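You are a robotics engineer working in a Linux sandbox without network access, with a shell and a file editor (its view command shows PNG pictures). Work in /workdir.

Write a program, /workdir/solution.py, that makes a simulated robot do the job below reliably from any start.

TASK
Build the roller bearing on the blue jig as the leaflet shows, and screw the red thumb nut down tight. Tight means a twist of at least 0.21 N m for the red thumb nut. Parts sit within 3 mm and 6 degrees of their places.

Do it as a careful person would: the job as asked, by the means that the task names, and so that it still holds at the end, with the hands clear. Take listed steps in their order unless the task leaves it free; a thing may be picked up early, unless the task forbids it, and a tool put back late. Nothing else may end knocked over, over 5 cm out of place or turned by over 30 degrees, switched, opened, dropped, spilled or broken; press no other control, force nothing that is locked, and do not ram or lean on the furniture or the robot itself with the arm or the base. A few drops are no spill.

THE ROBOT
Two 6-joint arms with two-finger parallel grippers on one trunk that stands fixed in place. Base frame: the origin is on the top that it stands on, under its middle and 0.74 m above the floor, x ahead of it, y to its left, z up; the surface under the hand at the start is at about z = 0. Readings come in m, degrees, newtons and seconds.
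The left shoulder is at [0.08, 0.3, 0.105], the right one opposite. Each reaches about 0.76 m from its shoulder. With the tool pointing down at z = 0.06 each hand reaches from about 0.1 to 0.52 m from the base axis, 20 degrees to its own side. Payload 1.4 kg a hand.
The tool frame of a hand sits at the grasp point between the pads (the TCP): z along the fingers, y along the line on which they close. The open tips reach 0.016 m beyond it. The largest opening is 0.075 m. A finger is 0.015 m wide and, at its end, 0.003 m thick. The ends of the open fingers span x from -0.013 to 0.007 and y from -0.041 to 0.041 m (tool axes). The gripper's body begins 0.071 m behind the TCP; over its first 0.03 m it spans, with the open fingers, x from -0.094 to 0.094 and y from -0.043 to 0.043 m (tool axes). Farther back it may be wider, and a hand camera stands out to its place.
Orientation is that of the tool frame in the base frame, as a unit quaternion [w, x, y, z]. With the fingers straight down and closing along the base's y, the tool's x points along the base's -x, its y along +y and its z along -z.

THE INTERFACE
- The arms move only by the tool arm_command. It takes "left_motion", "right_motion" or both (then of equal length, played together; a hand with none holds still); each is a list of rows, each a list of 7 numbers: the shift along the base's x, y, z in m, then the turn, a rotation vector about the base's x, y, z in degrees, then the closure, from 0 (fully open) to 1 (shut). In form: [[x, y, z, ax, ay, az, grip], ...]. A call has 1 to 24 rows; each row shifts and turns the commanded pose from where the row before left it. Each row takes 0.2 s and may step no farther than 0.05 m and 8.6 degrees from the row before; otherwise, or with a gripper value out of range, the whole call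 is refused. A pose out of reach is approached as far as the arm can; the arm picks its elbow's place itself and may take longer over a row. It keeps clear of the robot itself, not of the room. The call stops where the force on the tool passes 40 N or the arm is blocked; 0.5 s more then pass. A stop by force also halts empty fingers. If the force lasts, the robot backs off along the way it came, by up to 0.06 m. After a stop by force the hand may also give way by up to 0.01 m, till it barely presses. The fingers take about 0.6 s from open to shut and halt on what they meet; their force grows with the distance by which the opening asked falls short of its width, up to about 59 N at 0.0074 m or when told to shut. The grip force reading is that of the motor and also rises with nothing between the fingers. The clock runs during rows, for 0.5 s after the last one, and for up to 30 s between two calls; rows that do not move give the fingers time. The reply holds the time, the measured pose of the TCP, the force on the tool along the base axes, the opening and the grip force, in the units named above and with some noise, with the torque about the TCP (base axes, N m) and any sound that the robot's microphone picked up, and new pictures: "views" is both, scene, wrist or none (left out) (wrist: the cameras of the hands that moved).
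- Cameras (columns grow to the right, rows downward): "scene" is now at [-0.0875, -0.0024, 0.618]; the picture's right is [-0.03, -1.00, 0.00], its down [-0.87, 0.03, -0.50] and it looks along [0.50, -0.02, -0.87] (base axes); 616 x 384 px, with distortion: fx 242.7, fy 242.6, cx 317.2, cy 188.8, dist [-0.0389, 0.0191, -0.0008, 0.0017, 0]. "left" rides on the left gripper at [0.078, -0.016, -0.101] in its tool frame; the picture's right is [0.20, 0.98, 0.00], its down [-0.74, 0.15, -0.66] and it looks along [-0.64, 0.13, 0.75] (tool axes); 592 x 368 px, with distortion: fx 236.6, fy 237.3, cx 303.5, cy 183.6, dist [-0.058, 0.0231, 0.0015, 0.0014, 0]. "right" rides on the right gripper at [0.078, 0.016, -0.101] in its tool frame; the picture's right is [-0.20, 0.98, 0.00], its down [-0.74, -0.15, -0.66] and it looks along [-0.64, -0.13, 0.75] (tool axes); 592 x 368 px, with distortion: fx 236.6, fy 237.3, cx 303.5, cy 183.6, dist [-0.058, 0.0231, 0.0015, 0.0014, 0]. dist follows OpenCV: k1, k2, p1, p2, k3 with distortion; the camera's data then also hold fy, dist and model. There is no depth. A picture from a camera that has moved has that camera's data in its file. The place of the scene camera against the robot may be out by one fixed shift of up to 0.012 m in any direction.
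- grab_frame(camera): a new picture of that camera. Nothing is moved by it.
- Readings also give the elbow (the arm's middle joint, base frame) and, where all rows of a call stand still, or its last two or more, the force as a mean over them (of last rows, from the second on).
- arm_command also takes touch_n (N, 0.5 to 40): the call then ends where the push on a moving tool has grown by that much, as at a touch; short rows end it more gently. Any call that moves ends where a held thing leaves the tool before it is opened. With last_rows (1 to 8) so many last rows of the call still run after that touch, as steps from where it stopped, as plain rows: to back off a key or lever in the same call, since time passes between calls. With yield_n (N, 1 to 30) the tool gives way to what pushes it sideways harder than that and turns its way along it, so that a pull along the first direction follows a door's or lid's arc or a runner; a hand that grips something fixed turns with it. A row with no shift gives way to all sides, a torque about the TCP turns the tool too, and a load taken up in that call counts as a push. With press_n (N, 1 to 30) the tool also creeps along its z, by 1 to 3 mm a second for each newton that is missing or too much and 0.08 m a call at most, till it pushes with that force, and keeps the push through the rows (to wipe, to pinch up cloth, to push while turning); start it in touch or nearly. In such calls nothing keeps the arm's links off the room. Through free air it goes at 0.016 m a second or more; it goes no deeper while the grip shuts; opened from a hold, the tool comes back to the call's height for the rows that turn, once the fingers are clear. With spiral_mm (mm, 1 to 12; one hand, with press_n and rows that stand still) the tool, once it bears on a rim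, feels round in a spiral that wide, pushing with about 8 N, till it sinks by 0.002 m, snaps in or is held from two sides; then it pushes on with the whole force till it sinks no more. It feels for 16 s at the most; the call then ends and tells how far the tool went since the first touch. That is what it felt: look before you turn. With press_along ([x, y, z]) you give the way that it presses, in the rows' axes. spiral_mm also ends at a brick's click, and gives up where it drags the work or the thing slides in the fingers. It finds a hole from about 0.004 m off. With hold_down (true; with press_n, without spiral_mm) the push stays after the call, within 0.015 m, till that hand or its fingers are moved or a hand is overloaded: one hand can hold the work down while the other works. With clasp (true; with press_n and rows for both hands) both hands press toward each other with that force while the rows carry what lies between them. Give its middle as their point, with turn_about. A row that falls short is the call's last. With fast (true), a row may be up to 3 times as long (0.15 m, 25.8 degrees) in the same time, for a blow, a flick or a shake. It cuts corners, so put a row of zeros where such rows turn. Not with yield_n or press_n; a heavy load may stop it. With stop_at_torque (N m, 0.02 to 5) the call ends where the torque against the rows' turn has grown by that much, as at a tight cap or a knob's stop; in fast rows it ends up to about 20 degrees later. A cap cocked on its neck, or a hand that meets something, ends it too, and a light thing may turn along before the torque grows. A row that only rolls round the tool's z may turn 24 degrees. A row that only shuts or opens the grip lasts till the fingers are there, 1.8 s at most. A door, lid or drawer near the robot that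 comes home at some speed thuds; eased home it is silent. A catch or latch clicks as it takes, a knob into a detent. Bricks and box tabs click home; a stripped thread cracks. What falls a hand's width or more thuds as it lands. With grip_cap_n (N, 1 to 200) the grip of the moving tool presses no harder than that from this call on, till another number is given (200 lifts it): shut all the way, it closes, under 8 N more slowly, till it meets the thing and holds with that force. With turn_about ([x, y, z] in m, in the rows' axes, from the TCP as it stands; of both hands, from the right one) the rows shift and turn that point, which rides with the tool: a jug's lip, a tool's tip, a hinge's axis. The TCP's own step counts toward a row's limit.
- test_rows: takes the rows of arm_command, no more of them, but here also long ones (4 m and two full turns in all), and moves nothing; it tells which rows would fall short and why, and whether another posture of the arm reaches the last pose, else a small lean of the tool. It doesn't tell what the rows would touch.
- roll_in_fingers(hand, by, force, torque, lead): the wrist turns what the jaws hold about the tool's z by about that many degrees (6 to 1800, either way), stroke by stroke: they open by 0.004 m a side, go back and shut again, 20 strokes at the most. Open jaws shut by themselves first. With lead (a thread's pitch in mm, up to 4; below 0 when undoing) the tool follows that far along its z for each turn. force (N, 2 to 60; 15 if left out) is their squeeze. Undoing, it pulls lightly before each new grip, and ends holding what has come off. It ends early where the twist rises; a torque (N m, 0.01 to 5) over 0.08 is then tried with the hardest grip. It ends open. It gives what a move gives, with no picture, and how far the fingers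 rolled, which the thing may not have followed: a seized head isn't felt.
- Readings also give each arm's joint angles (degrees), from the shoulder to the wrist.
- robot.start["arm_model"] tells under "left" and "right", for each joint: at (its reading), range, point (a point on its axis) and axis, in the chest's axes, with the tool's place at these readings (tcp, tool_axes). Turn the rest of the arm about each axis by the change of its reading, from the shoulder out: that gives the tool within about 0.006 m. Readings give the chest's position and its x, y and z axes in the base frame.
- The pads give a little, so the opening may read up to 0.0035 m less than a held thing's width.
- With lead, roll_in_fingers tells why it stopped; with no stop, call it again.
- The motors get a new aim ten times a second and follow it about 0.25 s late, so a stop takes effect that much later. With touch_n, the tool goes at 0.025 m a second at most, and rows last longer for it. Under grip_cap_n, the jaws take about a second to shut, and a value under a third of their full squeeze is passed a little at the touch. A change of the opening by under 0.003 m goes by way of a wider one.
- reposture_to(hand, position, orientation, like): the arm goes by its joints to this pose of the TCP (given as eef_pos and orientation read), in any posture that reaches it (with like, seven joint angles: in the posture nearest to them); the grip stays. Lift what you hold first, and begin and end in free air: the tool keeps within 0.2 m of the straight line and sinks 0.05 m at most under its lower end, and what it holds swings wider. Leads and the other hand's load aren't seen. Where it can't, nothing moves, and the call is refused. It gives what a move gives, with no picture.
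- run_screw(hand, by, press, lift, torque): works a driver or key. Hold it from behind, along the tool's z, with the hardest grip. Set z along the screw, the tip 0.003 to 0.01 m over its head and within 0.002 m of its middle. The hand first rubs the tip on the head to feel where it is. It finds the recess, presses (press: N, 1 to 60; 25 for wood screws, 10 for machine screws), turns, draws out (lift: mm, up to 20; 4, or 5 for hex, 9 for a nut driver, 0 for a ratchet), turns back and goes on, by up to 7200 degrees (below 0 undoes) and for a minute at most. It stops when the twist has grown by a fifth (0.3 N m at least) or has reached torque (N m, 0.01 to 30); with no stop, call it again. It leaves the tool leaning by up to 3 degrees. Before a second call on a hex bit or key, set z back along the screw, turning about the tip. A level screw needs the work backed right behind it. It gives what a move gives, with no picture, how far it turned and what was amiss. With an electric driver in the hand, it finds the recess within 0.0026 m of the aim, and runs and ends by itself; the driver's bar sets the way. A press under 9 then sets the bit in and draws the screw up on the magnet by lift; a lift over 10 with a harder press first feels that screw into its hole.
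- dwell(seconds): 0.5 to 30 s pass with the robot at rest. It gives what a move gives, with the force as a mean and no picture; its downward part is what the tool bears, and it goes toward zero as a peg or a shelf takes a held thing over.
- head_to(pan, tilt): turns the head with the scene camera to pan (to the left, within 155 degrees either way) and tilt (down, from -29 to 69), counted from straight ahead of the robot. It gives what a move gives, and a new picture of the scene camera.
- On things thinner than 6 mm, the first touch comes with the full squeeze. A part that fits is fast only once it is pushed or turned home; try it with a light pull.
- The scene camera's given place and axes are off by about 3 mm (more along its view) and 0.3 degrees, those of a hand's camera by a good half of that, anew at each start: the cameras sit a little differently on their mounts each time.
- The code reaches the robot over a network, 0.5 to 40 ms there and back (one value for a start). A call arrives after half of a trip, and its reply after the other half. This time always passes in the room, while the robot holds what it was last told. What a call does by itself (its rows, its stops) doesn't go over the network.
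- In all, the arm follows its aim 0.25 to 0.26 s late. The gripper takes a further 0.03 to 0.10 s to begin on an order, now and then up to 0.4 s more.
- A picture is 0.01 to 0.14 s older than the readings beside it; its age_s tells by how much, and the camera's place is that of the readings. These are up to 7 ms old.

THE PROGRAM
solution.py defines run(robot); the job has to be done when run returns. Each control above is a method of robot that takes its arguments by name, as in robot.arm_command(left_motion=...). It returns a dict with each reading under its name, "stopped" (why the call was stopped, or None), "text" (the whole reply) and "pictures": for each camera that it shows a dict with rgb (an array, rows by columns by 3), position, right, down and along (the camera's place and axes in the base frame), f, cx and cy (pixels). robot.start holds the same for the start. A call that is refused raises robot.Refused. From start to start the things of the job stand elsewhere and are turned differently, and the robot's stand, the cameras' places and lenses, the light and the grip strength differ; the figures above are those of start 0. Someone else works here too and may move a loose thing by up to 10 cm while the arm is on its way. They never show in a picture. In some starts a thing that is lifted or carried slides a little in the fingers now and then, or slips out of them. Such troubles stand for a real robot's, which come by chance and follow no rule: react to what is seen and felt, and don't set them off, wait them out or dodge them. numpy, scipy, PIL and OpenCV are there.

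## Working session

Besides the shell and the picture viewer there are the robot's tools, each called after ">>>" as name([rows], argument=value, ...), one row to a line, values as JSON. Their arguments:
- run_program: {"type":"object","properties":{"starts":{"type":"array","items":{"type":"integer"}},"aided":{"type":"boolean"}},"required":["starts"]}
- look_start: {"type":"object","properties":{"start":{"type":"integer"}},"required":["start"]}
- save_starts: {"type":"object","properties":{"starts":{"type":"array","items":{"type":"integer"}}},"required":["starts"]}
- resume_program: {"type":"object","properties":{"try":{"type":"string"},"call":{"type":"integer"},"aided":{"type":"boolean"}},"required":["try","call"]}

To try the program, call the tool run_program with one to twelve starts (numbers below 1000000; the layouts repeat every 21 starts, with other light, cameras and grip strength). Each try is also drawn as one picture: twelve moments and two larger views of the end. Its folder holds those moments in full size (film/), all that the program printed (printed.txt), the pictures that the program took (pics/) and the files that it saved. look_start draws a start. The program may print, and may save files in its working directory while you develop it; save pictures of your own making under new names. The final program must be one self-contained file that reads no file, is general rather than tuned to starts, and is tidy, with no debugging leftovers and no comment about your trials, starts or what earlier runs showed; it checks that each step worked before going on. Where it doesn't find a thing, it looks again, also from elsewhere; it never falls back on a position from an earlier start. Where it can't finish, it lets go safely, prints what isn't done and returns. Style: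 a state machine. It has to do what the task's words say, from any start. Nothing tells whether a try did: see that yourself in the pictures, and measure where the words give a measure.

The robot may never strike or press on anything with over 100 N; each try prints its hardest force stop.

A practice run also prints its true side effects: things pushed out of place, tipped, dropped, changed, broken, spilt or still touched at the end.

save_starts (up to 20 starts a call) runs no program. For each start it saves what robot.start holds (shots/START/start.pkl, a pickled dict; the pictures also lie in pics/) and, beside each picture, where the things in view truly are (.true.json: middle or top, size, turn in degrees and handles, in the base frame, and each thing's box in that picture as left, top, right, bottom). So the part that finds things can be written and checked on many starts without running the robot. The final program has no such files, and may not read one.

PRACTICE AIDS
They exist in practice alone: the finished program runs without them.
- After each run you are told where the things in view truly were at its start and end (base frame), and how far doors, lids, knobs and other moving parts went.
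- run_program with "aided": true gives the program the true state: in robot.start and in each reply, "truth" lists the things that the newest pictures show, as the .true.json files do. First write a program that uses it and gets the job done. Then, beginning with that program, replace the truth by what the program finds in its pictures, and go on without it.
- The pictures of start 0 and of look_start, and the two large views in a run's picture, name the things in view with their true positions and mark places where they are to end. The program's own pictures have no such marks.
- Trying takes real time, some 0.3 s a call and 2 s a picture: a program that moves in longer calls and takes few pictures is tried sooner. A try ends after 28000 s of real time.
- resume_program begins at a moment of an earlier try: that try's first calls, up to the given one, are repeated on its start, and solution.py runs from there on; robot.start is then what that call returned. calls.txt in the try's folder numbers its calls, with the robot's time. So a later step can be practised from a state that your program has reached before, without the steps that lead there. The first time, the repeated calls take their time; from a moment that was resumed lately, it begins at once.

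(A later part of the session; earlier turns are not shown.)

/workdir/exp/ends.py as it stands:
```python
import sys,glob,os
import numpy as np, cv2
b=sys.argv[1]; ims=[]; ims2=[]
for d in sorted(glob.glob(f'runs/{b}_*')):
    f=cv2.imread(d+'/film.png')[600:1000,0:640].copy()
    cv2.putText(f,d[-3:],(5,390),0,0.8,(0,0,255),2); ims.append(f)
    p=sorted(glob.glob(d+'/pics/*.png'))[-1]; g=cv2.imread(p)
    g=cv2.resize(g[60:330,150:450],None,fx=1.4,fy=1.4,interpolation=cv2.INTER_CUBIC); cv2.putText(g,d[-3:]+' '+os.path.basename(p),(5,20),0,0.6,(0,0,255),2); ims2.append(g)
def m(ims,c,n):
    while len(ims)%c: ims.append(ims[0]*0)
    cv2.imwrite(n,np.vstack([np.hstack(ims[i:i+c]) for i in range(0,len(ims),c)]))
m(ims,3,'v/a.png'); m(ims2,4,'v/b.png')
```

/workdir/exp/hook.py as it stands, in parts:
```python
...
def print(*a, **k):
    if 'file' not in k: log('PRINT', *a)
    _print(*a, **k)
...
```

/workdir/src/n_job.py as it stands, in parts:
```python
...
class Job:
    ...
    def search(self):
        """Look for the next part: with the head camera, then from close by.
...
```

View /workdir/v/a.png

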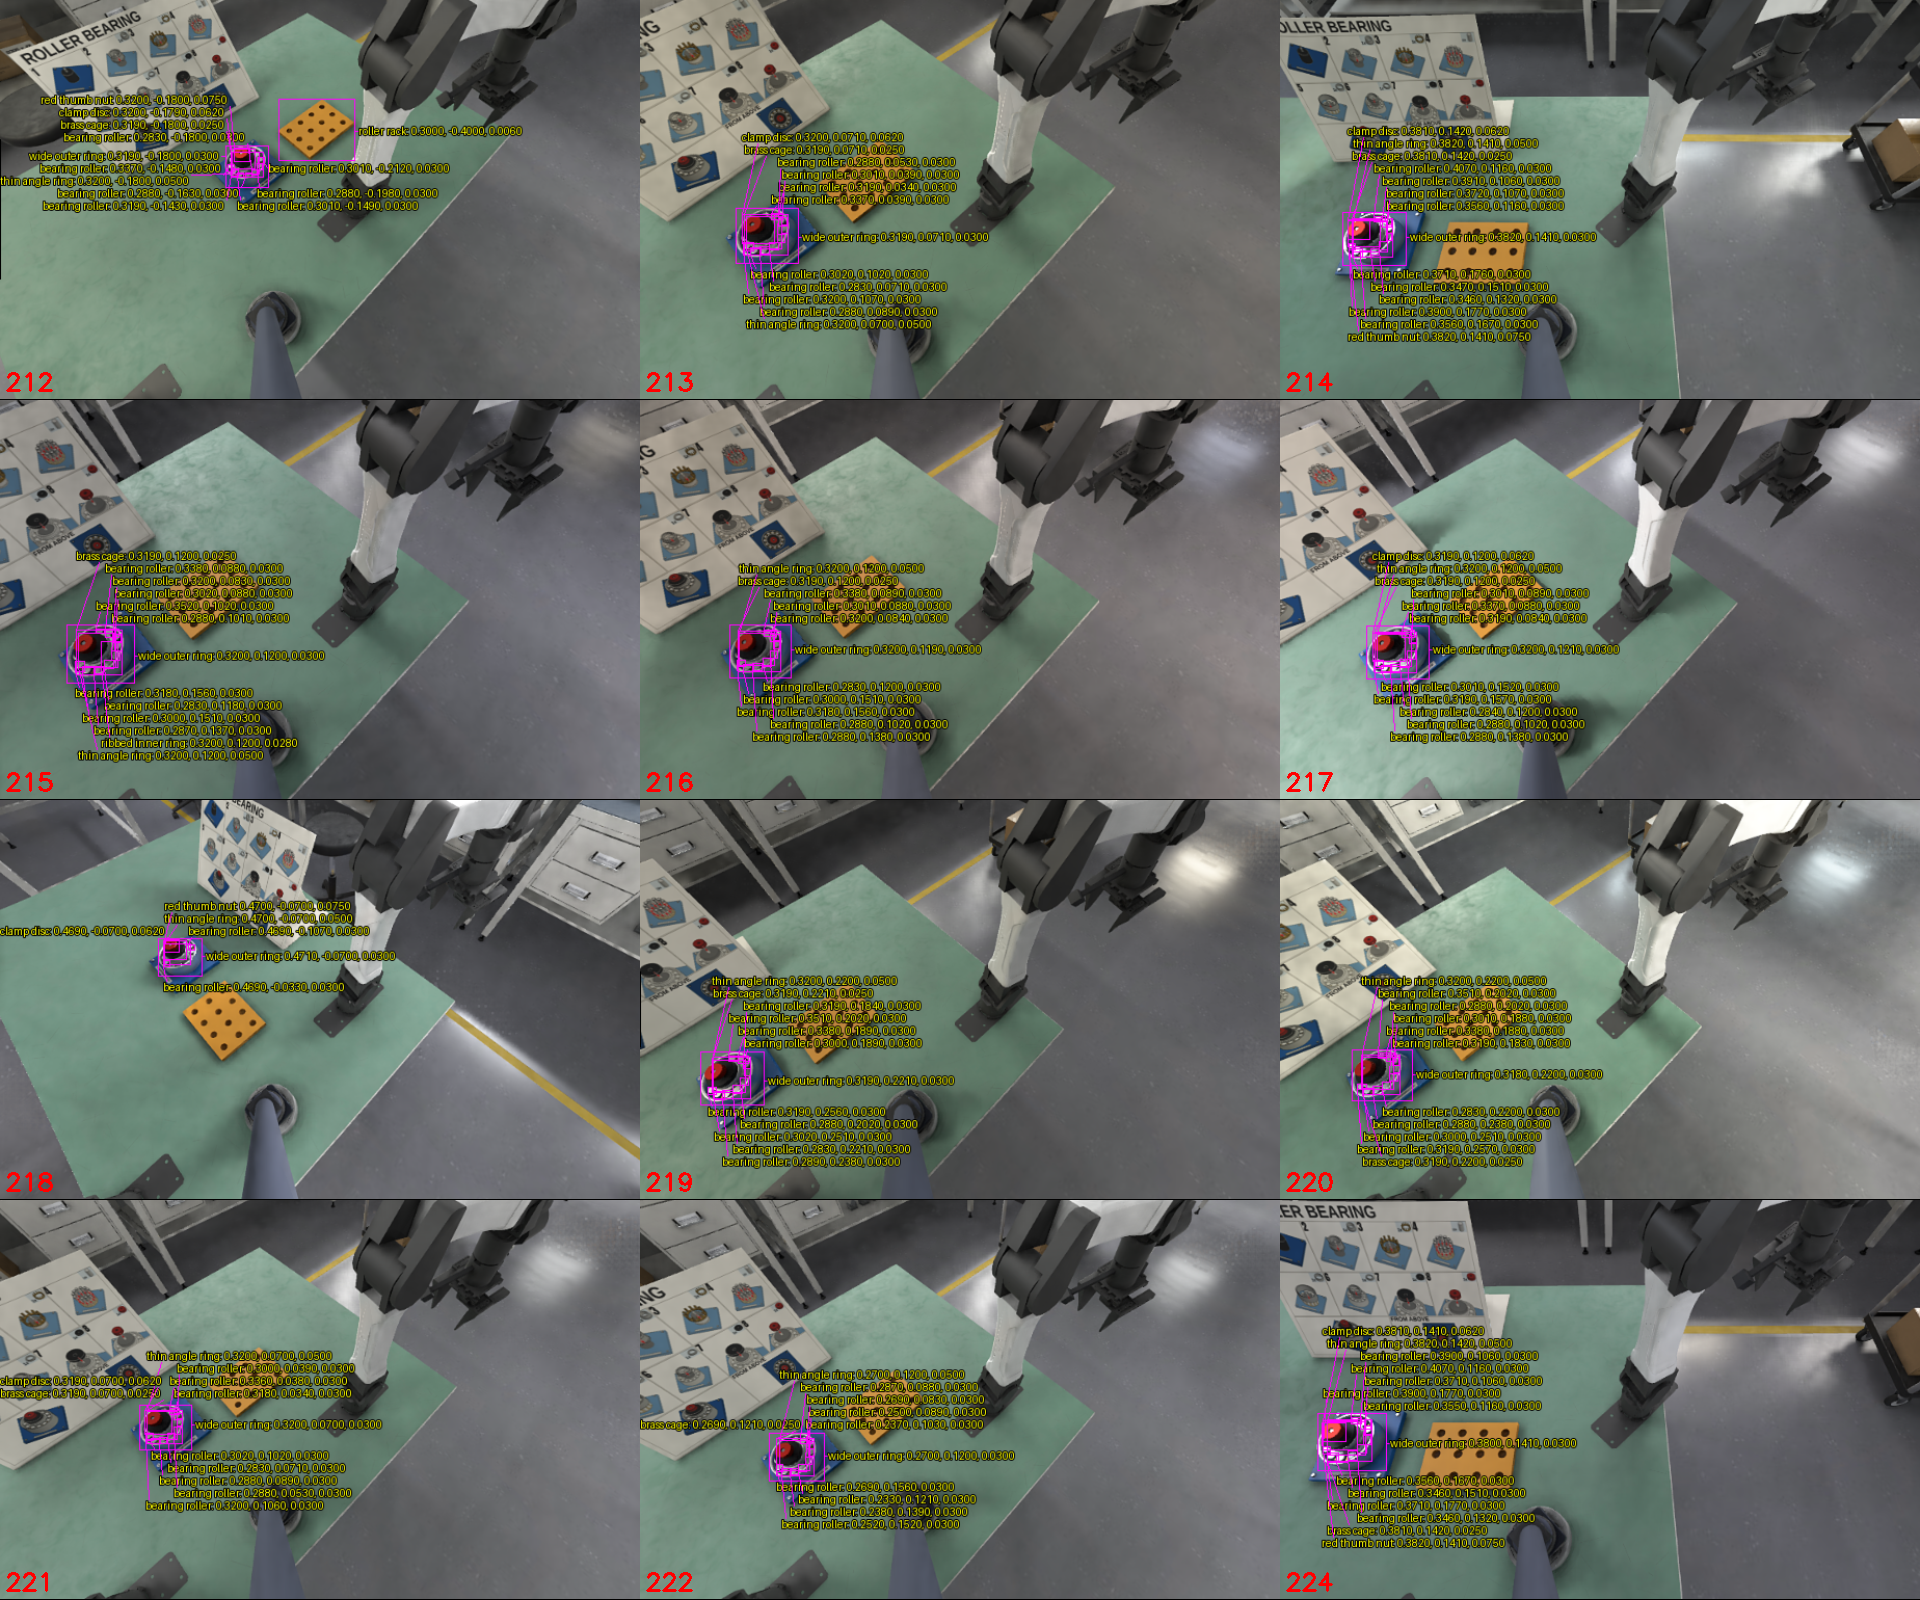

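View /workdir/v/b.png

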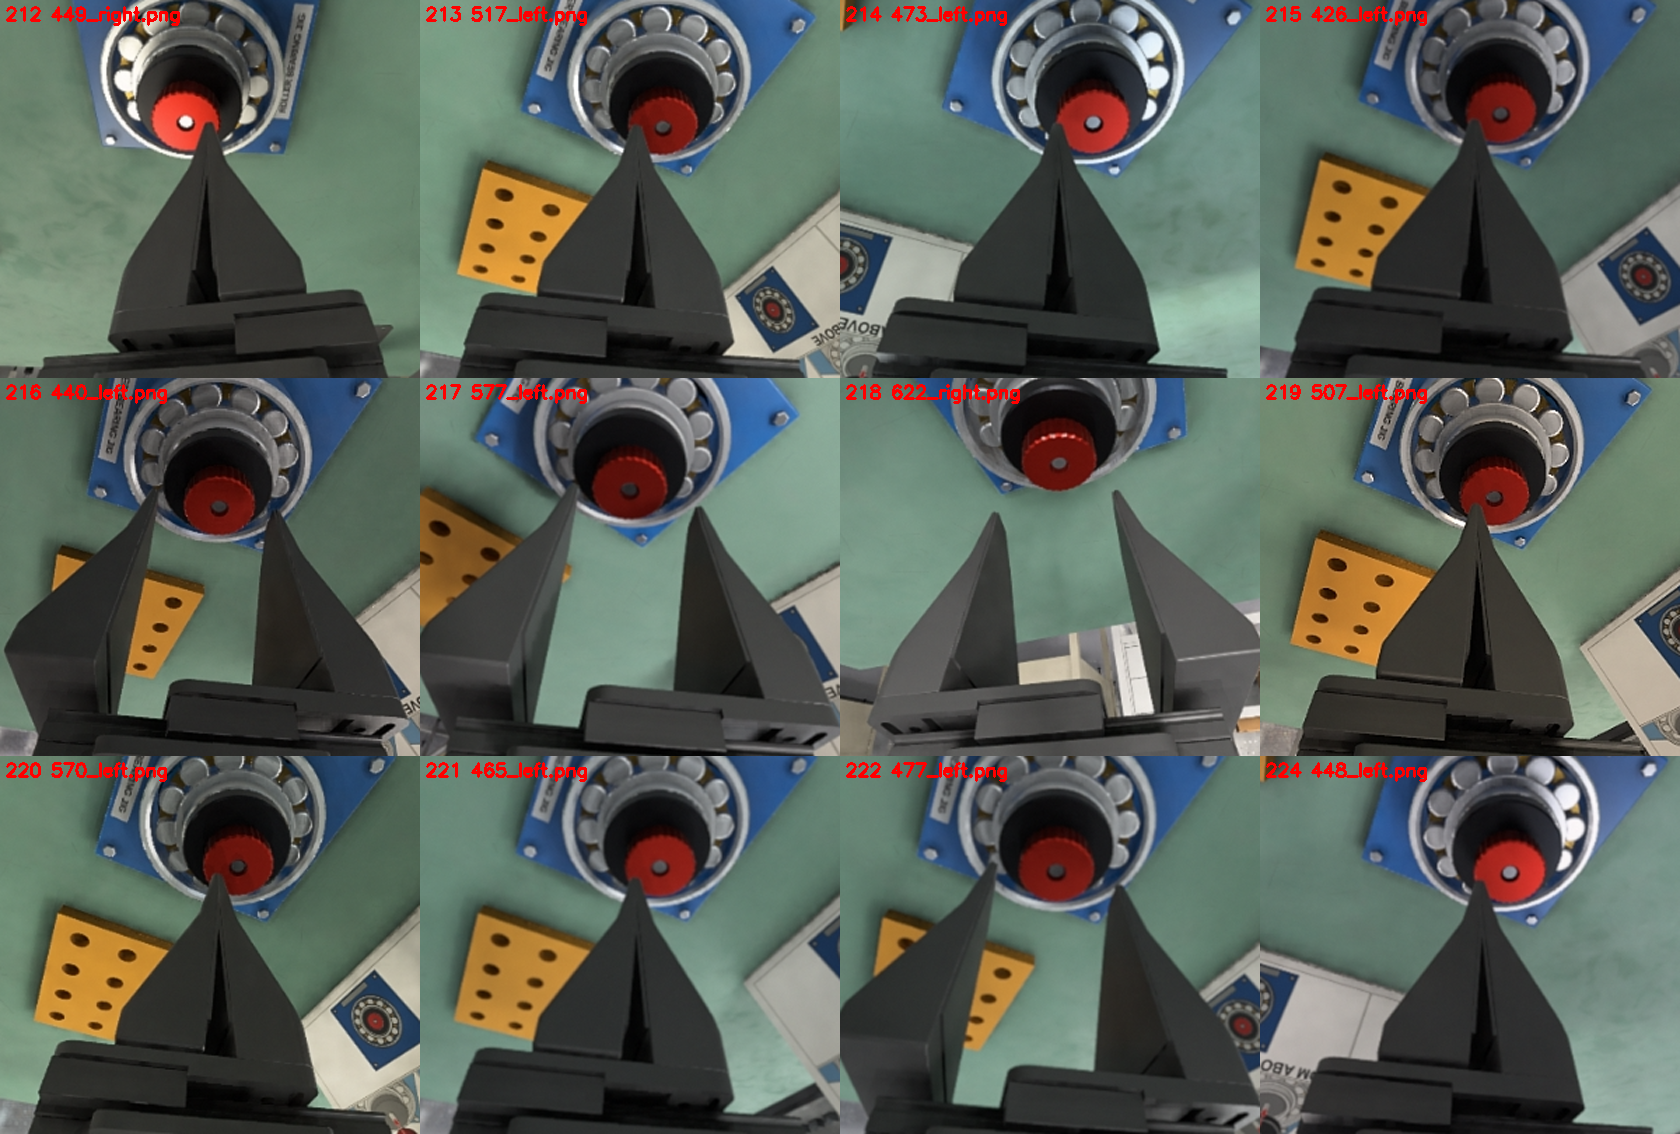

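```bash
cd /workdir && cat > exp/q31.py <<'EOF'
import glob,re,sys
import numpy as np
for d in sorted(sum((glob.glob(f'runs/{b}_*') for b in sys.argv[1:]),[])):
    st=None; T=[]; back=[]
    for l in open(d+'/trace.txt'):
        m=re.search(r'== (\w+)',l)
        if m: st=m[1]
        m=re.search(r'arm_command \w+ (\d+) p.* T (\S+)',l)
        if m and st=='screw' and int(m[1])>1: T.append(float(m[2]))
        if m and st=='regrip' and int(m[1])>1: back.append(float(m[2]))
    if T:
        free=np.array([t for t in T[:-6]])
        print(d[5:], 'free med %.2f max %.2f'%(np.median(free),free.max()), 'back %.2f'%np.median(back), 'last',T[-6:], 'rise %.2f'%(max(T[-2:])-np.median(free)))
EOF
python3 exp/q31.py 044 045 048
```

```text
044_start150 free med 0.06 max 0.11 back -0.03 last [0.08, 0.13, 0.35, 0.44, 0.58, 0.77] rise 0.71
044_start151 free med 0.06 max 0.08 back -0.02 last [0.04, 0.08, 0.35, 0.38, 0.51, 0.62] rise 0.56
044_start152 free med 0.07 max 0.11 back -0.02 last [0.05, 0.08, 0.21, 0.44, 0.55, 0.67] rise 0.60
044_start153 free med 0.06 max 0.10 back -0.03 last [0.11, 0.08, 0.06, 0.24, 0.54, 0.81] rise 0.75
044_start154 free med 0.06 max 0.10 back -0.03 last [0.03, 0.07, 0.16, 0.4, 0.55, 0.58] rise 0.52
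044_start155 free med 0.07 max 0.11 back -0.02 last [0.05, 0.12, 0.37, 0.4, 0.53, 0.65] rise 0.58
044_start156 free med 0.06 max 0.09 back -0.03 last [0.01, 0.06, 0.08, 0.25, 0.46, 0.62] rise 0.56
044_start157 free med 0.05 max 0.11 back -0.02 last [0.06, 0.07, 0.05, 0.16, 0.55, 0.62] rise 0.57
044_start158 free med 0.06 max 0.09 back -0.01 last [0.06, 0.07, 0.14, 0.44, 0.5, 0.59] rise 0.53
044_start159 free med 0.06 max 0.09 back -0.01 last [0.06, 0.08, 0.39, 0.41, 0.49, 0.6] rise 0.54
044_start160 free med 0.06 max 0.09 back -0.02 last [0.04, 0.06, 0.07, 0.24, 0.56, 0.66] rise 0.60
044_start161 free med 0.06 max 0.11 back -0.03 last [0.07, 0.06, 0.17, 0.37, 0.48, 0.59] rise 0.53
045_start162 free med 0.06 max 0.10 back -0.01 last [0.04, 0.09, 0.06, 0.16, 0.48, 0.51] rise 0.45
045_start163 free med 0.05 max 0.11 back -0.01 last [0.03, 0.07, 0.14, 0.44, 0.53, 0.69] rise 0.64
045_start165 free med 0.05 max 0.13 back -0.01 last [0.04, 0.05, 0.05, 0.18, 0.5, 0.6] rise 0.55
045_start166 free med 0.06 max 0.11 back -0.03 last [0.03, 0.07, 0.12, 0.2, 0.5, 0.58] rise 0.52
045_start167 free med 0.06 max 0.10 back -0.03 last [0.06, 0.09, 0.3, 0.37, 0.54, 0.59] rise 0.53
045_start169 free med 0.05 max 0.09 back -0.02 last [0.05, 0.03, 0.11, 0.42, 0.47, 0.59] rise 0.54
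045_start170 free med 0.06 max 0.09 back -0.03 last [0.07, 0.06, 0.1, 0.18, 0.45, 0.5] rise 0.44
045_start172 free med 0.06 max 0.11 back -0.03 last [0.05, 0.08, 0.1, 0.35, 0.49, 0.5] rise 0.44
045_start176 free med 0.06 max 0.09 back -0.01 last [0.06, 0.1, 0.05, 0.2, 0.5, 0.52] rise 0.46
045_start181 free med 0.06 max 0.10 back -0.03 last [0.01, 0.06, 0.27, 0.33, 0.5, 0.64] rise 0.58
048_start171 free med 0.06 max 0.13 back -0.02 last [0.07, 0.12, 0.42, 0.43, 0.56, 0.69] rise 0.63
048_start173 free med 0.07 max 0.12 back -0.01 last [0.05, 0.11, 0.09, 0.2, 0.54, 0.62] rise 0.55
048_start174 free med 0.05 max 0.10 back -0.01 last [0.07, 0.27, 0.36, 0.44, 0.57, 0.66] rise 0.61
048_start175 free med 0.06 max 0.09 back -0.03 last [0.05, 0.04, 0.13, 0.4, 0.52, 0.56] rise 0.50
048_start177 free med 0.05 max 0.11 back -0.01 last [0.06, 0.07, -0.02, 0.23, 0.5, 0.64] rise 0.59
048_start178 free med 0.05 max 0.09 back -0.01 last [0.05, 0.04, 0.04, 0.19, 0.47, 0.6] rise 0.55
048_start179 free med 0.04 max 0.10 back -0.02 last [0.06, 0.31, 0.34, 0.44, 0.56, 0.67] rise 0.63
048_start180 free med 0.06 max 0.10 back -0.02 last [0.04, 0.06, 0.27, 0.44, 0.54, 0.57] rise 0.51
048_start182 free med 0.06 max 0.11 back -0.01 last [0.03, 0.07, 0.15, 0.41, 0.49, 0.56] rise 0.50
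048_start185 free med 0.05 max 0.12 back -0.01 last [0.06, 0.08, 0.13, 0.34, 0.49, 0.52] rise 0.47
048_start189 free med 0.06 max 0.10 back -0.02 last [0.04, 0.03, 0.07, 0.16, 0.46, 0.55] rise 0.49
048_start197 free med 0.07 max 0.16 back -0.01 last [0.11, 0.08, 0.1, 0.22, 0.69, 0.74] rise 0.67
```

>>> run_program(starts=[223,225,226,227,228,229,230,231,232,235,239,245])

```text
start 223: the program ran to its end; ended at 1084 s after 491 calls; force stops 0; side effects: none; picture: runs/050_start223/film.png
truly, at the start (base frame, m): bearing roller middle [0.459, 0.257, 0.013], turned 28.0 degrees; bearing roller middle [0.375, -0.18, 0.013], turned 145.0 degrees; bearing roller middle [0.074, 0.115, 0.013], turned -137.0 degrees; bearing roller middle [0.488, 0.057, 0.013], turned 79.0 degrees; bearing roller middle [0.303, 0.36, 0.013], turned -82.0 degrees; bearing roller middle [0.346, 0.365, 0.013], turned 155.0 degrees; bearing roller middle [0.466, -0.085, 0.013], turned -67.0 degrees; bearing roller middle [0.169, 0.025, 0.013], turned 121.0 degrees; bearing roller middle [0.417, 0.105, 0.013], turned 129.0 degrees; bearing roller middle [0.429, 0.068, 0.013], turned -111.0 degrees; bearing roller middle [0.26, -0.133, 0.013], turned -62.0 degrees; bearing roller middle [0.212, 0.249, 0.013], turned -51.0 degrees; ribbed inner ring middle [0.314, 0.483, 0.016], turned 2.0 degrees; brass cage middle [0.162, 0.16, 0.013], turned -136.0 degrees; wide outer ring middle [0.455, 0.564, 0.018], turned -75.0 degrees; thin angle ring middle [0.129, 0.475, 0.007], turned 22.0 degrees
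truly, at the end (base frame, m): bearing roller middle [0.352, 0.239, 0.03], turned 103.0 degrees; bearing roller middle [0.301, 0.189, 0.03], turned 173.0 degrees; bearing roller middle [0.352, 0.202, 0.03], turned -99.0 degrees; bearing roller middle [0.338, 0.252, 0.03], turned 35.0 degrees; bearing roller middle [0.288, 0.202, 0.03], turned 151.0 degrees; bearing roller middle [0.284, 0.221, 0.03], turned 93.0 degrees; bearing roller middle [0.288, 0.238, 0.03], turned -22.0 degrees; bearing roller middle [0.32, 0.257, 0.03], turned -119.0 degrees; bearing roller middle [0.319, 0.184, 0.03], turned 83.0 degrees; bearing roller middle [0.357, 0.22, 0.03], turned -143.0 degrees; bearing roller middle [0.338, 0.188, 0.03], turned -152.0 degrees; bearing roller middle [0.301, 0.252, 0.03], turned 99.0 degrees; ribbed inner ring middle [0.32, 0.22, 0.028], turned -44.0 degrees; brass cage middle [0.319, 0.22, 0.025], turned -90.0 degrees; wide outer ring middle [0.32, 0.22, 0.03], turned -164.0 degrees; thin angle ring middle [0.32, 0.22, 0.05], turned -62.0 degrees
Setback: the left arm stopped: stopped in row 15 (left hand): the held thing left the tool; the commanded pose is now the measured one
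Setback: the left arm stopped: stopped in row 13 (left hand): the held thing left the tool; the commanded pose is now the measured one
Setback: the left arm stopped: stopped in row 12 (left hand): the held thing left the tool; the commanded pose is now the measured one
The bearing is built and the thumb nut is tight.

start 225: the program ran to its end; ended at 942 s after 434 calls; force stops 0; side effects: none; picture: runs/050_start225/film.png
truly, at the start (base frame, m): bearing roller middle [0.422, 0.043, 0.013], turned -132.0 degrees; bearing roller middle [0.452, 0.104, 0.013], turned -160.0 degrees; bearing roller middle [0.125, -0.081, 0.013], turned -171.0 degrees; bearing roller middle [0.454, -0.08, 0.013], turned -60.0 degrees; bearing roller middle [0.484, 0.206, 0.013], turned -61.0 degrees; bearing roller middle [0.208, -0.051, 0.013], turned 10.0 degrees; bearing roller middle [0.221, 0.115, 0.013], turned -138.0 degrees; bearing roller middle [0.374, 0.035, 0.013], turned -66.0 degrees; bearing roller middle [0.155, 0.081, 0.013], turned -178.0 degrees; bearing roller middle [0.413, -0.148, 0.013], turned -45.0 degrees; bearing roller middle [0.365, 0.255, 0.013], turned 177.0 degrees; bearing roller middle [0.478, 0.053, 0.013], turned 127.0 degrees; ribbed inner ring middle [0.236, 0.309, 0.016], turned 5.0 degrees; brass cage middle [0.132, 0.162, 0.013], turned 146.0 degrees; wide outer ring middle [0.448, 0.474, 0.018], turned 34.0 degrees; thin angle ring middle [0.291, 0.462, 0.007], turned -107.0 degrees
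truly, at the end (base frame, m): bearing roller middle [0.337, 0.152, 0.03], turned 6.0 degrees; bearing roller middle [0.32, 0.082, 0.03], turned -174.0 degrees; bearing roller middle [0.318, 0.156, 0.03], turned -4.0 degrees; bearing roller middle [0.351, 0.102, 0.03], turned 91.0 degrees; bearing roller middle [0.301, 0.15, 0.03], turned 125.0 degrees; bearing roller middle [0.289, 0.101, 0.03], turned -44.0 degrees; bearing roller middle [0.356, 0.12, 0.03], turned -90.0 degrees; bearing roller middle [0.339, 0.088, 0.03], turned -36.0 degrees; bearing roller middle [0.351, 0.139, 0.03], turned -86.0 degrees; bearing roller middle [0.288, 0.136, 0.03], turned 118.0 degrees; bearing roller middle [0.284, 0.118, 0.03], turned 44.0 degrees; bearing roller middle [0.302, 0.088, 0.03], turned 159.0 degrees; ribbed inner ring middle [0.32, 0.12, 0.028], turned -55.0 degrees; brass cage middle [0.319, 0.119, 0.025], turned -179.0 degrees; wide outer ring middle [0.32, 0.119, 0.03], turned -26.0 degrees; thin angle ring middle [0.32, 0.12, 0.05], turned 179.0 degrees
The bearing is built and the thumb nut is tight.

start 226: the program ran to its end; ended at 869 s after 404 calls; force stops 0; side effects: none; picture: runs/050_start226/film.png
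truly, at the start (base frame, m): bearing roller middle [0.162, 0.069, 0.013], turned 107.0 degrees; bearing roller middle [0.542, -0.213, 0.013], turned 110.0 degrees; bearing roller middle [0.169, 0.119, 0.013], turned -12.0 degrees; bearing roller middle [0.444, -0.016, 0.013], turned 128.0 degrees; bearing roller middle [0.453, 0.022, 0.013], turned -19.0 degrees; bearing roller middle [0.591, -0.19, 0.013], turned 16.0 degrees; bearing roller middle [0.098, -0.038, 0.013], turned 65.0 degrees; bearing roller middle [0.386, -0.081, 0.013], turned -85.0 degrees; bearing roller middle [0.41, -0.164, 0.013], turned 157.0 degrees; bearing roller middle [0.353, -0.377, 0.013], turned -48.0 degrees; bearing roller middle [0.252, 0.132, 0.013], turned 178.0 degrees; bearing roller middle [0.295, -0.37, 0.013], turned 20.0 degrees; ribbed inner ring middle [0.175, -0.042, 0.016], turned -59.0 degrees; brass cage middle [0.388, 0.194, 0.013], turned -144.0 degrees; wide outer ring middle [0.404, 0.399, 0.018], turned 40.0 degrees; thin angle ring middle [0.235, 0.292, 0.007], turned -113.0 degrees
truly, at the end (base frame, m): bearing roller middle [0.32, -0.016, 0.03], turned 92.0 degrees; bearing roller middle [0.288, 0.038, 0.03], turned -25.0 degrees; bearing roller middle [0.356, 0.021, 0.03], turned 37.0 degrees; bearing roller middle [0.289, 0.002, 0.03], turned -83.0 degrees; bearing roller middle [0.35, 0.039, 0.03], turned -79.0 degrees; bearing roller middle [0.352, 0.002, 0.03], turned 60.0 degrees; bearing roller middle [0.318, 0.056, 0.03], turned -159.0 degrees; bearing roller middle [0.3, 0.051, 0.03], turned -174.0 degrees; bearing roller middle [0.301, -0.012, 0.03], turned 151.0 degrees; bearing roller middle [0.337, 0.052, 0.03], turned 25.0 degrees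; bearing roller middle [0.283, 0.019, 0.03], turned 73.0 degrees; bearing roller middle [0.338, -0.011, 0.03], turned 5.0 degrees; ribbed inner ring middle [0.32, 0.02, 0.028], turned -30.0 degrees; brass cage middle [0.319, 0.02, 0.025], turned -179.0 degrees; wide outer ring middle [0.32, 0.02, 0.03], turned -22.0 degrees; thin angle ring middle [0.32, 0.02, 0.05], turned -173.0 degrees
The bearing is built and the thumb nut is tight.

start 227: the program ran to its end; ended at 958 s after 426 calls; force stops 0; side effects: none; picture: runs/050_start227/film.png
truly, at the start (base frame, m): bearing roller middle [0.536, -0.191, 0.013], turned 81.0 degrees; bearing roller middle [0.22, 0.027, 0.013], turned 107.0 degrees; bearing roller middle [0.201, 0.157, 0.013], turned 23.0 degrees; bearing roller middle [0.208, 0.096, 0.013], turned -76.0 degrees; bearing roller middle [0.246, 0.221, 0.013], turned 151.0 degrees; bearing roller middle [0.463, 0.088, 0.013], turned 158.0 degrees; bearing roller middle [0.425, -0.128, 0.013], turned 165.0 degrees; bearing roller middle [0.2, -0.219, 0.013], turned -32.0 degrees; bearing roller middle [0.165, -0.092, 0.013], turned -86.0 degrees; bearing roller middle [0.486, 0.04, 0.013], turned -147.0 degrees; bearing roller middle [0.139, 0.042, 0.013], turned 171.0 degrees; bearing roller middle [0.442, 0.034, 0.013], turned 47.0 degrees; ribbed inner ring middle [0.262, 0.293, 0.016], turned -85.0 degrees; brass cage middle [0.441, -0.045, 0.013], turned 174.0 degrees; wide outer ring middle [0.41, 0.285, 0.018], turned -170.0 degrees; thin angle ring middle [0.318, 0.434, 0.007], turned 107.0 degrees
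truly, at the end (base frame, m): bearing roller middle [0.351, 0.101, 0.03], turned -83.0 degrees; bearing roller middle [0.287, 0.102, 0.03], turned 47.0 degrees; bearing roller middle [0.319, 0.156, 0.03], turned 158.0 degrees; bearing roller middle [0.318, 0.083, 0.03], turned -106.0 degrees; bearing roller middle [0.356, 0.12, 0.03], turned 153.0 degrees; bearing roller middle [0.301, 0.151, 0.03], turned 14.0 degrees; bearing roller middle [0.288, 0.138, 0.03], turned -16.0 degrees; bearing roller middle [0.3, 0.088, 0.03], turned 118.0 degrees; bearing roller middle [0.283, 0.12, 0.03], turned -161.0 degrees; bearing roller middle [0.338, 0.151, 0.03], turned 166.0 degrees; bearing roller middle [0.351, 0.138, 0.03], turned -100.0 degrees; bearing roller middle [0.337, 0.088, 0.03], turned -89.0 degrees; ribbed inner ring middle [0.32, 0.12, 0.028], turned -115.0 degrees; brass cage middle [0.319, 0.12, 0.025], turned 60.0 degrees; wide outer ring middle [0.32, 0.12, 0.03], turned 158.0 degrees; thin angle ring middle [0.32, 0.12, 0.05], turned 47.0 degrees
The bearing is built and the thumb nut is tight.

start 228: the program ran to its end; ended at 989 s after 449 calls; force stops 0; side effects: none; picture: runs/050_start228/film.png
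truly, at the start (base frame, m): bearing roller middle [0.083, 0.11, 0.013], turned 174.0 degrees; bearing roller middle [0.438, 0.241, 0.013], turned 178.0 degrees; bearing roller middle [0.213, 0.254, 0.013], turned 127.0 degrees; bearing roller middle [0.227, 0.027, 0.013], turned -75.0 degrees; bearing roller middle [0.46, -0.253, 0.013], turned 44.0 degrees; bearing roller middle [0.204, -0.182, 0.013], turned -117.0 degrees; bearing roller middle [0.186, 0.094, 0.013], turned 23.0 degrees; bearing roller middle [0.174, 0.032, 0.013], turned -86.0 degrees; bearing roller middle [0.475, -0.061, 0.013], turned 17.0 degrees; bearing roller middle [0.469, -0.097, 0.013], turned -2.0 degrees; bearing roller middle [0.28, -0.278, 0.013], turned -44.0 degrees; bearing roller middle [0.3, 0.016, 0.013], turned -55.0 degrees; ribbed inner ring middle [0.188, 0.361, 0.016], turned -172.0 degrees; brass cage middle [0.346, 0.32, 0.013], turned -141.0 degrees; wide outer ring middle [0.38, 0.51, 0.018], turned 50.0 degrees; thin angle ring middle [0.097, 0.461, 0.007], turned 73.0 degrees
truly, at the end (base frame, m): bearing roller middle [0.301, 0.151, 0.03], turned -27.0 degrees; bearing roller middle [0.32, 0.083, 0.03], turned 118.0 degrees; bearing roller middle [0.351, 0.139, 0.03], turned 137.0 degrees; bearing roller middle [0.319, 0.157, 0.03], turned 44.0 degrees; bearing roller middle [0.337, 0.152, 0.03], turned -136.0 degrees; bearing roller middle [0.338, 0.089, 0.03], turned 17.0 degrees; bearing roller middle [0.283, 0.12, 0.03], turned -66.0 degrees; bearing roller middle [0.288, 0.102, 0.03], turned -131.0 degrees; bearing roller middle [0.301, 0.088, 0.03], turned -90.0 degrees; bearing roller middle [0.288, 0.138, 0.03], turned 31.0 degrees; bearing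 roller middle [0.356, 0.121, 0.03], turned -9.0 degrees; ribbed inner ring middle [0.32, 0.12, 0.028], turned 83.0 degrees; brass cage middle [0.319, 0.12, 0.025], turned -180.0 degrees; wide outer ring middle [0.319, 0.12, 0.03], turned -7.0 degrees; thin angle ring middle [0.32, 0.12, 0.05], turned -62.0 degrees; clamp disc middle [0.319, 0.12, 0.062], turned -82.0 degrees
The bearing is built and the thumb nut is tight.

start 229: the program ran to its end; ended at 1041 s after 501 calls; force stops 0; side effects: none; picture: runs/050_start229/film.png
truly, at the start (base frame, m): bearing roller middle [0.15, 0.25, 0.013], turned -176.0 degrees; bearing roller middle [0.352, 0.018, 0.013], turned -69.0 degrees; bearing roller middle [0.235, 0.011, 0.013], turned 64.0 degrees; bearing roller middle [0.307, -0.215, 0.013], turned -169.0 degrees; bearing roller middle [0.22, 0.21, 0.013], turned -164.0 degrees; bearing roller middle [0.186, -0.006, 0.013], turned 104.0 degrees; bearing roller middle [0.428, 0.249, 0.013], turned 170.0 degrees; bearing roller middle [0.467, -0.026, 0.013], turned 155.0 degrees; bearing roller middle [0.185, -0.156, 0.013], turned -40.0 degrees; bearing roller middle [0.456, 0.141, 0.013], turned -177.0 degrees; bearing roller middle [0.182, 0.078, 0.013], turned -92.0 degrees; bearing roller middle [0.234, -0.215, 0.013], turned 30.0 degrees; ribbed inner ring middle [0.447, 0.078, 0.016], turned 99.0 degrees; brass cage middle [0.333, 0.254, 0.013], turned -177.0 degrees; wide outer ring middle [0.345, 0.384, 0.018], turned -65.0 degrees; clamp disc middle [0.47, -0.147, 0.005], turned -107.0 degrees
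truly, at the end (base frame, m): bearing roller middle [0.338, 0.151, 0.03], turned -164.0 degrees; bearing roller middle [0.283, 0.122, 0.03], turned -174.0 degrees; bearing roller middle [0.319, 0.084, 0.03], turned 87.0 degrees; bearing roller middle [0.303, 0.152, 0.03], turned -46.0 degrees; bearing roller middle [0.352, 0.138, 0.03], turned -166.0 degrees; bearing roller middle [0.356, 0.12, 0.03], turned 167.0 degrees; bearing roller middle [0.3, 0.089, 0.03], turned 154.0 degrees; bearing roller middle [0.337, 0.088, 0.03], turned 80.0 degrees; bearing roller middle [0.32, 0.156, 0.03], turned -44.0 degrees; bearing roller middle [0.287, 0.103, 0.03], turned -150.0 degrees; bearing roller middle [0.289, 0.139, 0.03], turned 148.0 degrees; ribbed inner ring middle [0.32, 0.12, 0.028], turned -156.0 degrees; brass cage middle [0.32, 0.121, 0.025], turned 178.0 degrees; wide outer ring middle [0.32, 0.119, 0.03], turned -112.0 degrees; thin angle ring middle [0.32, 0.12, 0.05], turned 123.0 degrees; clamp disc middle [0.32, 0.12, 0.062], turned 13.0 degrees
Setback: the fingers missed the inner ring
Setback: the left arm stopped: stopped in row 12 (left hand): the held thing left the tool; the commanded pose is now the measured one
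Setback: the right arm stopped: stopped in row 9 (right hand): the held thing left the tool; the commanded pose is now the measured one
The bearing is built and the thumb nut is tight.

start 230: the program ran to its end; ended at 983 s after 443 calls; force stops 0; side effects: none; picture: runs/050_start230/film.png
truly, at the start (base frame, m): bearing roller middle [0.208, -0.353, 0.013], turned 32.0 degrees; bearing roller middle [0.177, -0.087, 0.013], turned 35.0 degrees; bearing roller middle [0.171, -0.188, 0.013], turned -176.0 degrees; bearing roller middle [0.197, -0.13, 0.013], turned -109.0 degrees; bearing roller middle [0.312, -0.381, 0.013], turned 128.0 degrees; bearing roller middle [0.076, 0.069, 0.013], turned -119.0 degrees; bearing roller middle [0.443, 0.011, 0.013], turned -40.0 degrees; bearing roller middle [0.31, -0.342, 0.013], turned 4.0 degrees; bearing roller middle [0.462, -0.138, 0.013], turned -59.0 degrees; bearing roller middle [0.467, 0.079, 0.013], turned 145.0 degrees; bearing roller middle [0.148, -0.024, 0.013], turned -33.0 degrees; bearing roller middle [0.394, -0.263, 0.013], turned -63.0 degrees; ribbed inner ring middle [0.153, 0.157, 0.016], turned 54.0 degrees; brass cage middle [0.436, 0.188, 0.013], turned -113.0 degrees; wide outer ring middle [0.228, 0.316, 0.018], turned 175.0 degrees; thin angle ring middle [0.297, 0.196, 0.007], turned 164.0 degrees
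truly, at the end (base frame, m): bearing roller middle [0.351, 0.002, 0.03], turned 65.0 degrees; bearing roller middle [0.283, 0.021, 0.03], turned -54.0 degrees; bearing roller middle [0.302, 0.052, 0.03], turned 17.0 degrees; bearing roller middle [0.32, 0.057, 0.03], turned 103.0 degrees; bearing roller middle [0.301, -0.011, 0.03], turned -111.0 degrees; bearing roller middle [0.288, 0.002, 0.03], turned 138.0 degrees; bearing roller middle [0.351, 0.039, 0.03], turned -100.0 degrees; bearing roller middle [0.338, 0.052, 0.03], turned 172.0 degrees; bearing roller middle [0.288, 0.039, 0.03], turned -13.0 degrees; bearing roller middle [0.319, -0.016, 0.03], turned 172.0 degrees; bearing roller middle [0.356, 0.021, 0.03], turned 27.0 degrees; bearing roller middle [0.338, -0.011, 0.03], turned -107.0 degrees; ribbed inner ring middle [0.32, 0.02, 0.028], turned 55.0 degrees; brass cage middle [0.319, 0.021, 0.025], turned -60.0 degrees; wide outer ring middle [0.32, 0.021, 0.03], turned 148.0 degrees; thin angle ring middle [0.32, 0.02, 0.05], turned 149.0 degrees
Setback: the inner ring slipped out
Setback: the right arm stopped: stopped in row 18 (right hand): the held thing left the tool; the commanded pose is now the measured one
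The bearing is built and the thumb nut is tight.

start 231: the program ran to its end; ended at 949 s after 436 calls; force stops 0; side effects: none; picture: runs/050_start231/film.png
truly, at the start (base frame, m): bearing roller middle [0.371, 0.034, 0.013], turned -11.0 degrees; bearing roller middle [0.405, -0.027, 0.013], turned 166.0 degrees; bearing roller middle [0.161, -0.002, 0.013], turned 150.0 degrees; bearing roller middle [0.151, -0.265, 0.013], turned 159.0 degrees; bearing roller middle [0.386, -0.158, 0.013], turned 7.0 degrees; bearing roller middle [0.286, 0.178, 0.013], turned -119.0 degrees; bearing roller middle [0.143, -0.141, 0.013], turned 156.0 degrees; bearing roller middle [0.356, -0.216, 0.013], turned -36.0 degrees; bearing roller middle [0.521, -0.222, 0.013], turned 149.0 degrees; bearing roller middle [0.12, -0.034, 0.013], turned 118.0 degrees; bearing roller middle [0.264, -0.31, 0.013], turned -114.0 degrees; bearing roller middle [0.119, 0.108, 0.013], turned -142.0 degrees; ribbed inner ring middle [0.157, 0.18, 0.016], turned 170.0 degrees; brass cage middle [0.299, 0.31, 0.013], turned 5.0 degrees; wide outer ring middle [0.414, 0.465, 0.018], turned -38.0 degrees; clamp disc middle [0.41, 0.102, 0.005], turned -79.0 degrees
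truly, at the end (base frame, m): bearing roller middle [0.269, 0.107, 0.03], turned 96.0 degrees; bearing roller middle [0.239, 0.052, 0.03], turned 178.0 degrees; bearing roller middle [0.234, 0.07, 0.03], turned 75.0 degrees; bearing roller middle [0.252, 0.038, 0.03], turned -11.0 degrees; bearing roller middle [0.301, 0.09, 0.03], turned -40.0 degrees; bearing roller middle [0.289, 0.04, 0.03], turned -95.0 degrees; bearing roller middle [0.238, 0.088, 0.03], turned -15.0 degrees; bearing roller middle [0.271, 0.034, 0.03], turned 117.0 degrees; bearing roller middle [0.287, 0.103, 0.03], turned -173.0 degrees; bearing roller middle [0.251, 0.101, 0.03], turned 129.0 degrees; ribbed inner ring middle [0.27, 0.07, 0.028], turned 155.0 degrees; brass cage middle [0.27, 0.071, 0.025], turned -58.0 degrees; wide outer ring middle [0.27, 0.07, 0.03], turned -114.0 degrees; thin angle ring middle [0.27, 0.07, 0.05], turned 42.0 degrees; clamp disc middle [0.27, 0.07, 0.062], turned -49.0 degrees; red thumb nut middle [0.27, 0.07, 0.075], turned 114.0 degrees
Setback: the fingers missed the roller
Setback: the roller has shifted in the fingers
Setback: the left arm stopped: stopped in row 13 (left hand): the held thing left the tool; the commanded pose is now the measured one
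The bearing is built and the thumb nut is tight.

start 232: the program ran to its end; ended at 995 s after 421 calls; force stops 0; side effects: none; picture: runs/050_start232/film.png
truly, at the start (base frame, m): bearing roller middle [0.2, -0.022, 0.013], turned 37.0 degrees; bearing roller middle [0.229, 0.047, 0.013], turned 94.0 degrees; bearing roller middle [0.439, -0.025, 0.013], turned 6.0 degrees; bearing roller middle [0.551, -0.164, 0.013], turned 70.0 degrees; bearing roller middle [0.398, -0.084, 0.013], turned 27.0 degrees; bearing roller middle [0.108, 0.003, 0.013], turned 28.0 degrees; bearing roller middle [0.115, 0.147, 0.013], turned -97.0 degrees; bearing roller middle [0.411, -0.265, 0.013], turned -48.0 degrees; bearing roller middle [0.24, -0.23, 0.013], turned 154.0 degrees; bearing roller middle [0.297, 0.017, 0.013], turned -137.0 degrees; bearing roller middle [0.158, -0.03, 0.013], turned 67.0 degrees; bearing roller middle [0.402, -0.215, 0.013], turned -143.0 degrees; ribbed inner ring middle [0.194, 0.2, 0.016], turned -9.0 degrees; brass cage middle [0.35, 0.315, 0.013], turned -83.0 degrees; wide outer ring middle [0.374, 0.475, 0.018], turned 77.0 degrees; thin angle ring middle [0.221, 0.383, 0.007], turned 82.0 degrees
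truly, at the end (base frame, m): bearing roller middle [0.283, 0.12, 0.03], turned -50.0 degrees; bearing roller middle [0.351, 0.139, 0.03], turned 138.0 degrees; bearing roller middle [0.3, 0.151, 0.03], turned 24.0 degrees; bearing roller middle [0.288, 0.138, 0.03], turned 134.0 degrees; bearing roller middle [0.338, 0.088, 0.03], turned -110.0 degrees; bearing roller middle [0.288, 0.102, 0.03], turned -46.0 degrees; bearing roller middle [0.356, 0.12, 0.03], turned -51.0 degrees; bearing roller middle [0.301, 0.088, 0.03], turned 15.0 degrees; bearing roller middle [0.351, 0.102, 0.03], turned -24.0 degrees; bearing roller middle [0.319, 0.156, 0.03], turned -18.0 degrees; bearing roller middle [0.319, 0.083, 0.03], turned 66.0 degrees; bearing roller middle [0.337, 0.152, 0.03], turned 24.0 degrees; ribbed inner ring middle [0.32, 0.12, 0.028], turned -24.0 degrees; brass cage middle [0.319, 0.12, 0.025], turned -149.0 degrees; wide outer ring middle [0.319, 0.12, 0.03], turned 1.0 degrees; thin angle ring middle [0.32, 0.12, 0.05], turned 12.0 degrees
Setback: the right arm stopped: stopped in row 13 (right hand): the held thing left the tool; the commanded pose is now the measured one
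Setback: the left arm stopped: stopped in row 16 (left hand): the held thing left the tool; the commanded pose is now the measured one
The bearing is built and the thumb nut is tight.

start 235: the program ran to its end; ended at 1018 s after 471 calls; force stops 0; side effects: none; picture: runs/050_start235/film.png
truly, at the start (base frame, m): bearing roller middle [0.318, 0.066, 0.013], turned 87.0 degrees; bearing roller middle [0.236, 0.153, 0.013], turned 171.0 degrees; bearing roller middle [0.448, 0.04, 0.013], turned -78.0 degrees; bearing roller middle [0.359, -0.06, 0.013], turned -38.0 degrees; bearing roller middle [0.325, -0.158, 0.013], turned -61.0 degrees; bearing roller middle [0.183, 0.183, 0.013], turned -175.0 degrees; bearing roller middle [0.264, 0.115, 0.013], turned -95.0 degrees; bearing roller middle [0.078, -0.102, 0.013], turned -96.0 degrees; bearing roller middle [0.389, 0.296, 0.013], turned 84.0 degrees; bearing roller middle [0.428, -0.066, 0.013], turned -77.0 degrees; bearing roller middle [0.093, 0.112, 0.013], turned -168.0 degrees; bearing roller middle [0.146, 0.092, 0.013], turned -74.0 degrees; ribbed inner ring middle [0.383, 0.487, 0.016], turned 19.0 degrees; brass cage middle [0.535, 0.123, 0.013], turned -102.0 degrees; wide outer ring middle [0.618, 0.423, 0.018], turned -47.0 degrees; thin angle ring middle [0.319, 0.357, 0.007], turned 149.0 degrees
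truly, at the end (base frame, m): bearing roller middle [0.391, 0.176, 0.03], turned -168.0 degrees; bearing roller middle [0.37, 0.106, 0.03], turned 126.0 degrees; bearing roller middle [0.39, 0.106, 0.03], turned 166.0 degrees; bearing roller middle [0.372, 0.177, 0.03], turned -5.0 degrees; bearing roller middle [0.417, 0.15, 0.03], turned 47.0 degrees; bearing roller middle [0.406, 0.115, 0.03], turned 171.0 degrees; bearing roller middle [0.346, 0.151, 0.03], turned -125.0 degrees; bearing roller middle [0.407, 0.167, 0.03], turned 23.0 degrees; bearing roller middle [0.416, 0.131, 0.03], turned 69.0 degrees; bearing roller middle [0.345, 0.133, 0.03], turned -98.0 degrees; bearing roller middle [0.356, 0.168, 0.03], turned -95.0 degrees; bearing roller middle [0.354, 0.116, 0.03], turned -103.0 degrees; ribbed inner ring middle [0.381, 0.141, 0.028], turned -41.0 degrees; brass cage middle [0.381, 0.141, 0.025], turned -106.0 degrees; wide outer ring middle [0.381, 0.141, 0.03], turned -69.0 degrees; thin angle ring middle [0.382, 0.142, 0.05], turned 104.0 degrees
The bearing is built and the thumb nut is tight.

start 239: the program ran to its end; ended at 1259 s after 554 calls; force stops 0; side effects: none; picture: runs/050_start239/film.png
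truly, at the start (base frame, m): bearing roller middle [0.573, -0.084, 0.013], turned -121.0 degrees; bearing roller middle [0.359, -0.223, 0.013], turned 51.0 degrees; bearing roller middle [0.528, 0.066, 0.013], turned 119.0 degrees; bearing roller middle [0.084, -0.027, 0.013], turned -139.0 degrees; bearing roller middle [0.213, 0.132, 0.013], turned -180.0 degrees; bearing roller middle [0.465, 0.163, 0.013], turned 42.0 degrees; bearing roller middle [0.315, -0.24, 0.013], turned 45.0 degrees; bearing roller middle [0.34, -0.183, 0.013], turned 155.0 degrees; bearing roller middle [0.375, -0.161, 0.013], turned 174.0 degrees; bearing roller middle [0.168, -0.229, 0.013], turned -65.0 degrees; bearing roller middle [0.214, -0.253, 0.013], turned 102.0 degrees; bearing roller middle [0.472, -0.2, 0.013], turned 52.0 degrees; ribbed inner ring middle [0.626, 0.06, 0.016], turned -59.0 degrees; brass cage middle [0.543, -0.209, 0.013], turned 93.0 degrees; wide outer ring middle [0.802, -0.09, 0.018], turned -46.0 degrees; thin angle ring middle [0.748, 0.12, 0.007], turned 81.0 degrees
truly, at the end (base frame, m): bearing roller middle [0.469, -0.107, 0.03], turned 63.0 degrees; bearing roller middle [0.471, -0.034, 0.03], turned -157.0 degrees; wide outer ring middle [0.471, -0.07, 0.03], turned -37.0 degrees; thin angle ring middle [0.47, -0.07, 0.05], turned -82.0 degrees; clamp disc middle [0.469, -0.07, 0.062], turned -91.0 degrees; red thumb nut middle [0.47, -0.07, 0.075], turned -102.0 degrees
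Setback: the right arm stopped: stopped in row 11 (right hand): the held thing left the tool; the commanded pose is now the measured one
The bearing is built and the thumb nut is tight.

start 245: the program ran to its end; ended at 832 s after 396 calls; force stops 0; side effects: none; picture: runs/050_start245/film.png
truly, at the start (base frame, m): bearing roller middle [0.141, 0.106, 0.013], turned 82.0 degrees; bearing roller middle [0.306, -0.045, 0.013], turned 161.0 degrees; bearing roller middle [0.348, 0.001, 0.013], turned -50.0 degrees; bearing roller middle [0.467, 0.034, 0.013], turned -168.0 degrees; bearing roller middle [0.518, 0.214, 0.013], turned -137.0 degrees; bearing roller middle [0.297, 0.218, 0.013], turned 104.0 degrees; bearing roller middle [0.393, 0.013, 0.013], turned 160.0 degrees; bearing roller middle [0.084, -0.109, 0.013], turned -169.0 degrees; bearing roller middle [0.565, 0.276, 0.013], turned 63.0 degrees; bearing roller middle [0.38, -0.081, 0.013], turned 118.0 degrees; bearing roller middle [0.27, -0.149, 0.013], turned -115.0 degrees; bearing roller middle [0.247, 0.243, 0.013], turned 35.0 degrees; ribbed inner ring middle [0.609, 0.2, 0.016], turned 149.0 degrees; brass cage middle [0.356, 0.3, 0.013], turned -17.0 degrees; wide outer ring middle [0.674, 0.395, 0.018], turned -66.0 degrees; thin angle ring middle [0.406, 0.487, 0.007], turned -23.0 degrees
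truly, at the end (base frame, m): bearing roller middle [0.406, 0.168, 0.03], turned -173.0 degrees; bearing roller middle [0.39, 0.177, 0.03], turned -76.0 degrees; bearing roller middle [0.355, 0.116, 0.03], turned -116.0 degrees; bearing roller middle [0.371, 0.177, 0.03], turned -169.0 degrees; bearing roller middle [0.346, 0.151, 0.03], turned 42.0 degrees; bearing roller middle [0.372, 0.107, 0.03], turned -168.0 degrees; bearing roller middle [0.346, 0.132, 0.03], turned 149.0 degrees; bearing roller middle [0.391, 0.106, 0.03], turned 6.0 degrees; bearing roller middle [0.355, 0.167, 0.03], turned 46.0 degrees; ribbed inner ring middle [0.382, 0.142, 0.028], turned 134.0 degrees; brass cage middle [0.381, 0.142, 0.025], turned -75.0 degrees; wide outer ring middle [0.38, 0.141, 0.03], turned -104.0 degrees; thin angle ring middle [0.382, 0.141, 0.05], turned -83.0 degrees; clamp disc middle [0.381, 0.141, 0.062], turned -154.0 degrees; red thumb nut middle [0.382, 0.141, 0.075], turned -75.0 degrees
The bearing is built and the thumb nut is tight.
```

```bash
cd /workdir && python3 exp/ends.py 050 && cat runs/049_*/printed.txt runs/050_*/printed.txt | sed -E 's/row [0-9]+/row N/; s/(left|right) (arm|hand)/X \2/g' | sort | uniq -c; grep -l "left the tool\|slipped out" runs/049_*/printed.txt runs/050_*/printed.txt | wc -l; cmp solution.py runs/050_start245/solution.py && cmp solution.py runs/049_start212/solution.py && echo same
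```

```text
      1 Setback: the X arm cannot go straight up or down there
      2 Setback: the X arm stopped: X hand out of reach, approached as far as the arm can
     11 Setback: the X arm stopped: stopped in row N (X hand): the held thing left the tool; the commanded pose is now the measured one
      1 Setback: the angle ring has shifted in the fingers
      1 Setback: the cage has shifted in the fingers
      1 Setback: the fingers did not get down beside the roller
      1 Setback: the fingers missed the inner ring
      1 Setback: the fingers missed the roller
      1 Setback: the inner ring slipped out
      2 Setback: the roller has shifted in the fingers
     24 The bearing is built and the thumb nut is tight.
7
same
```

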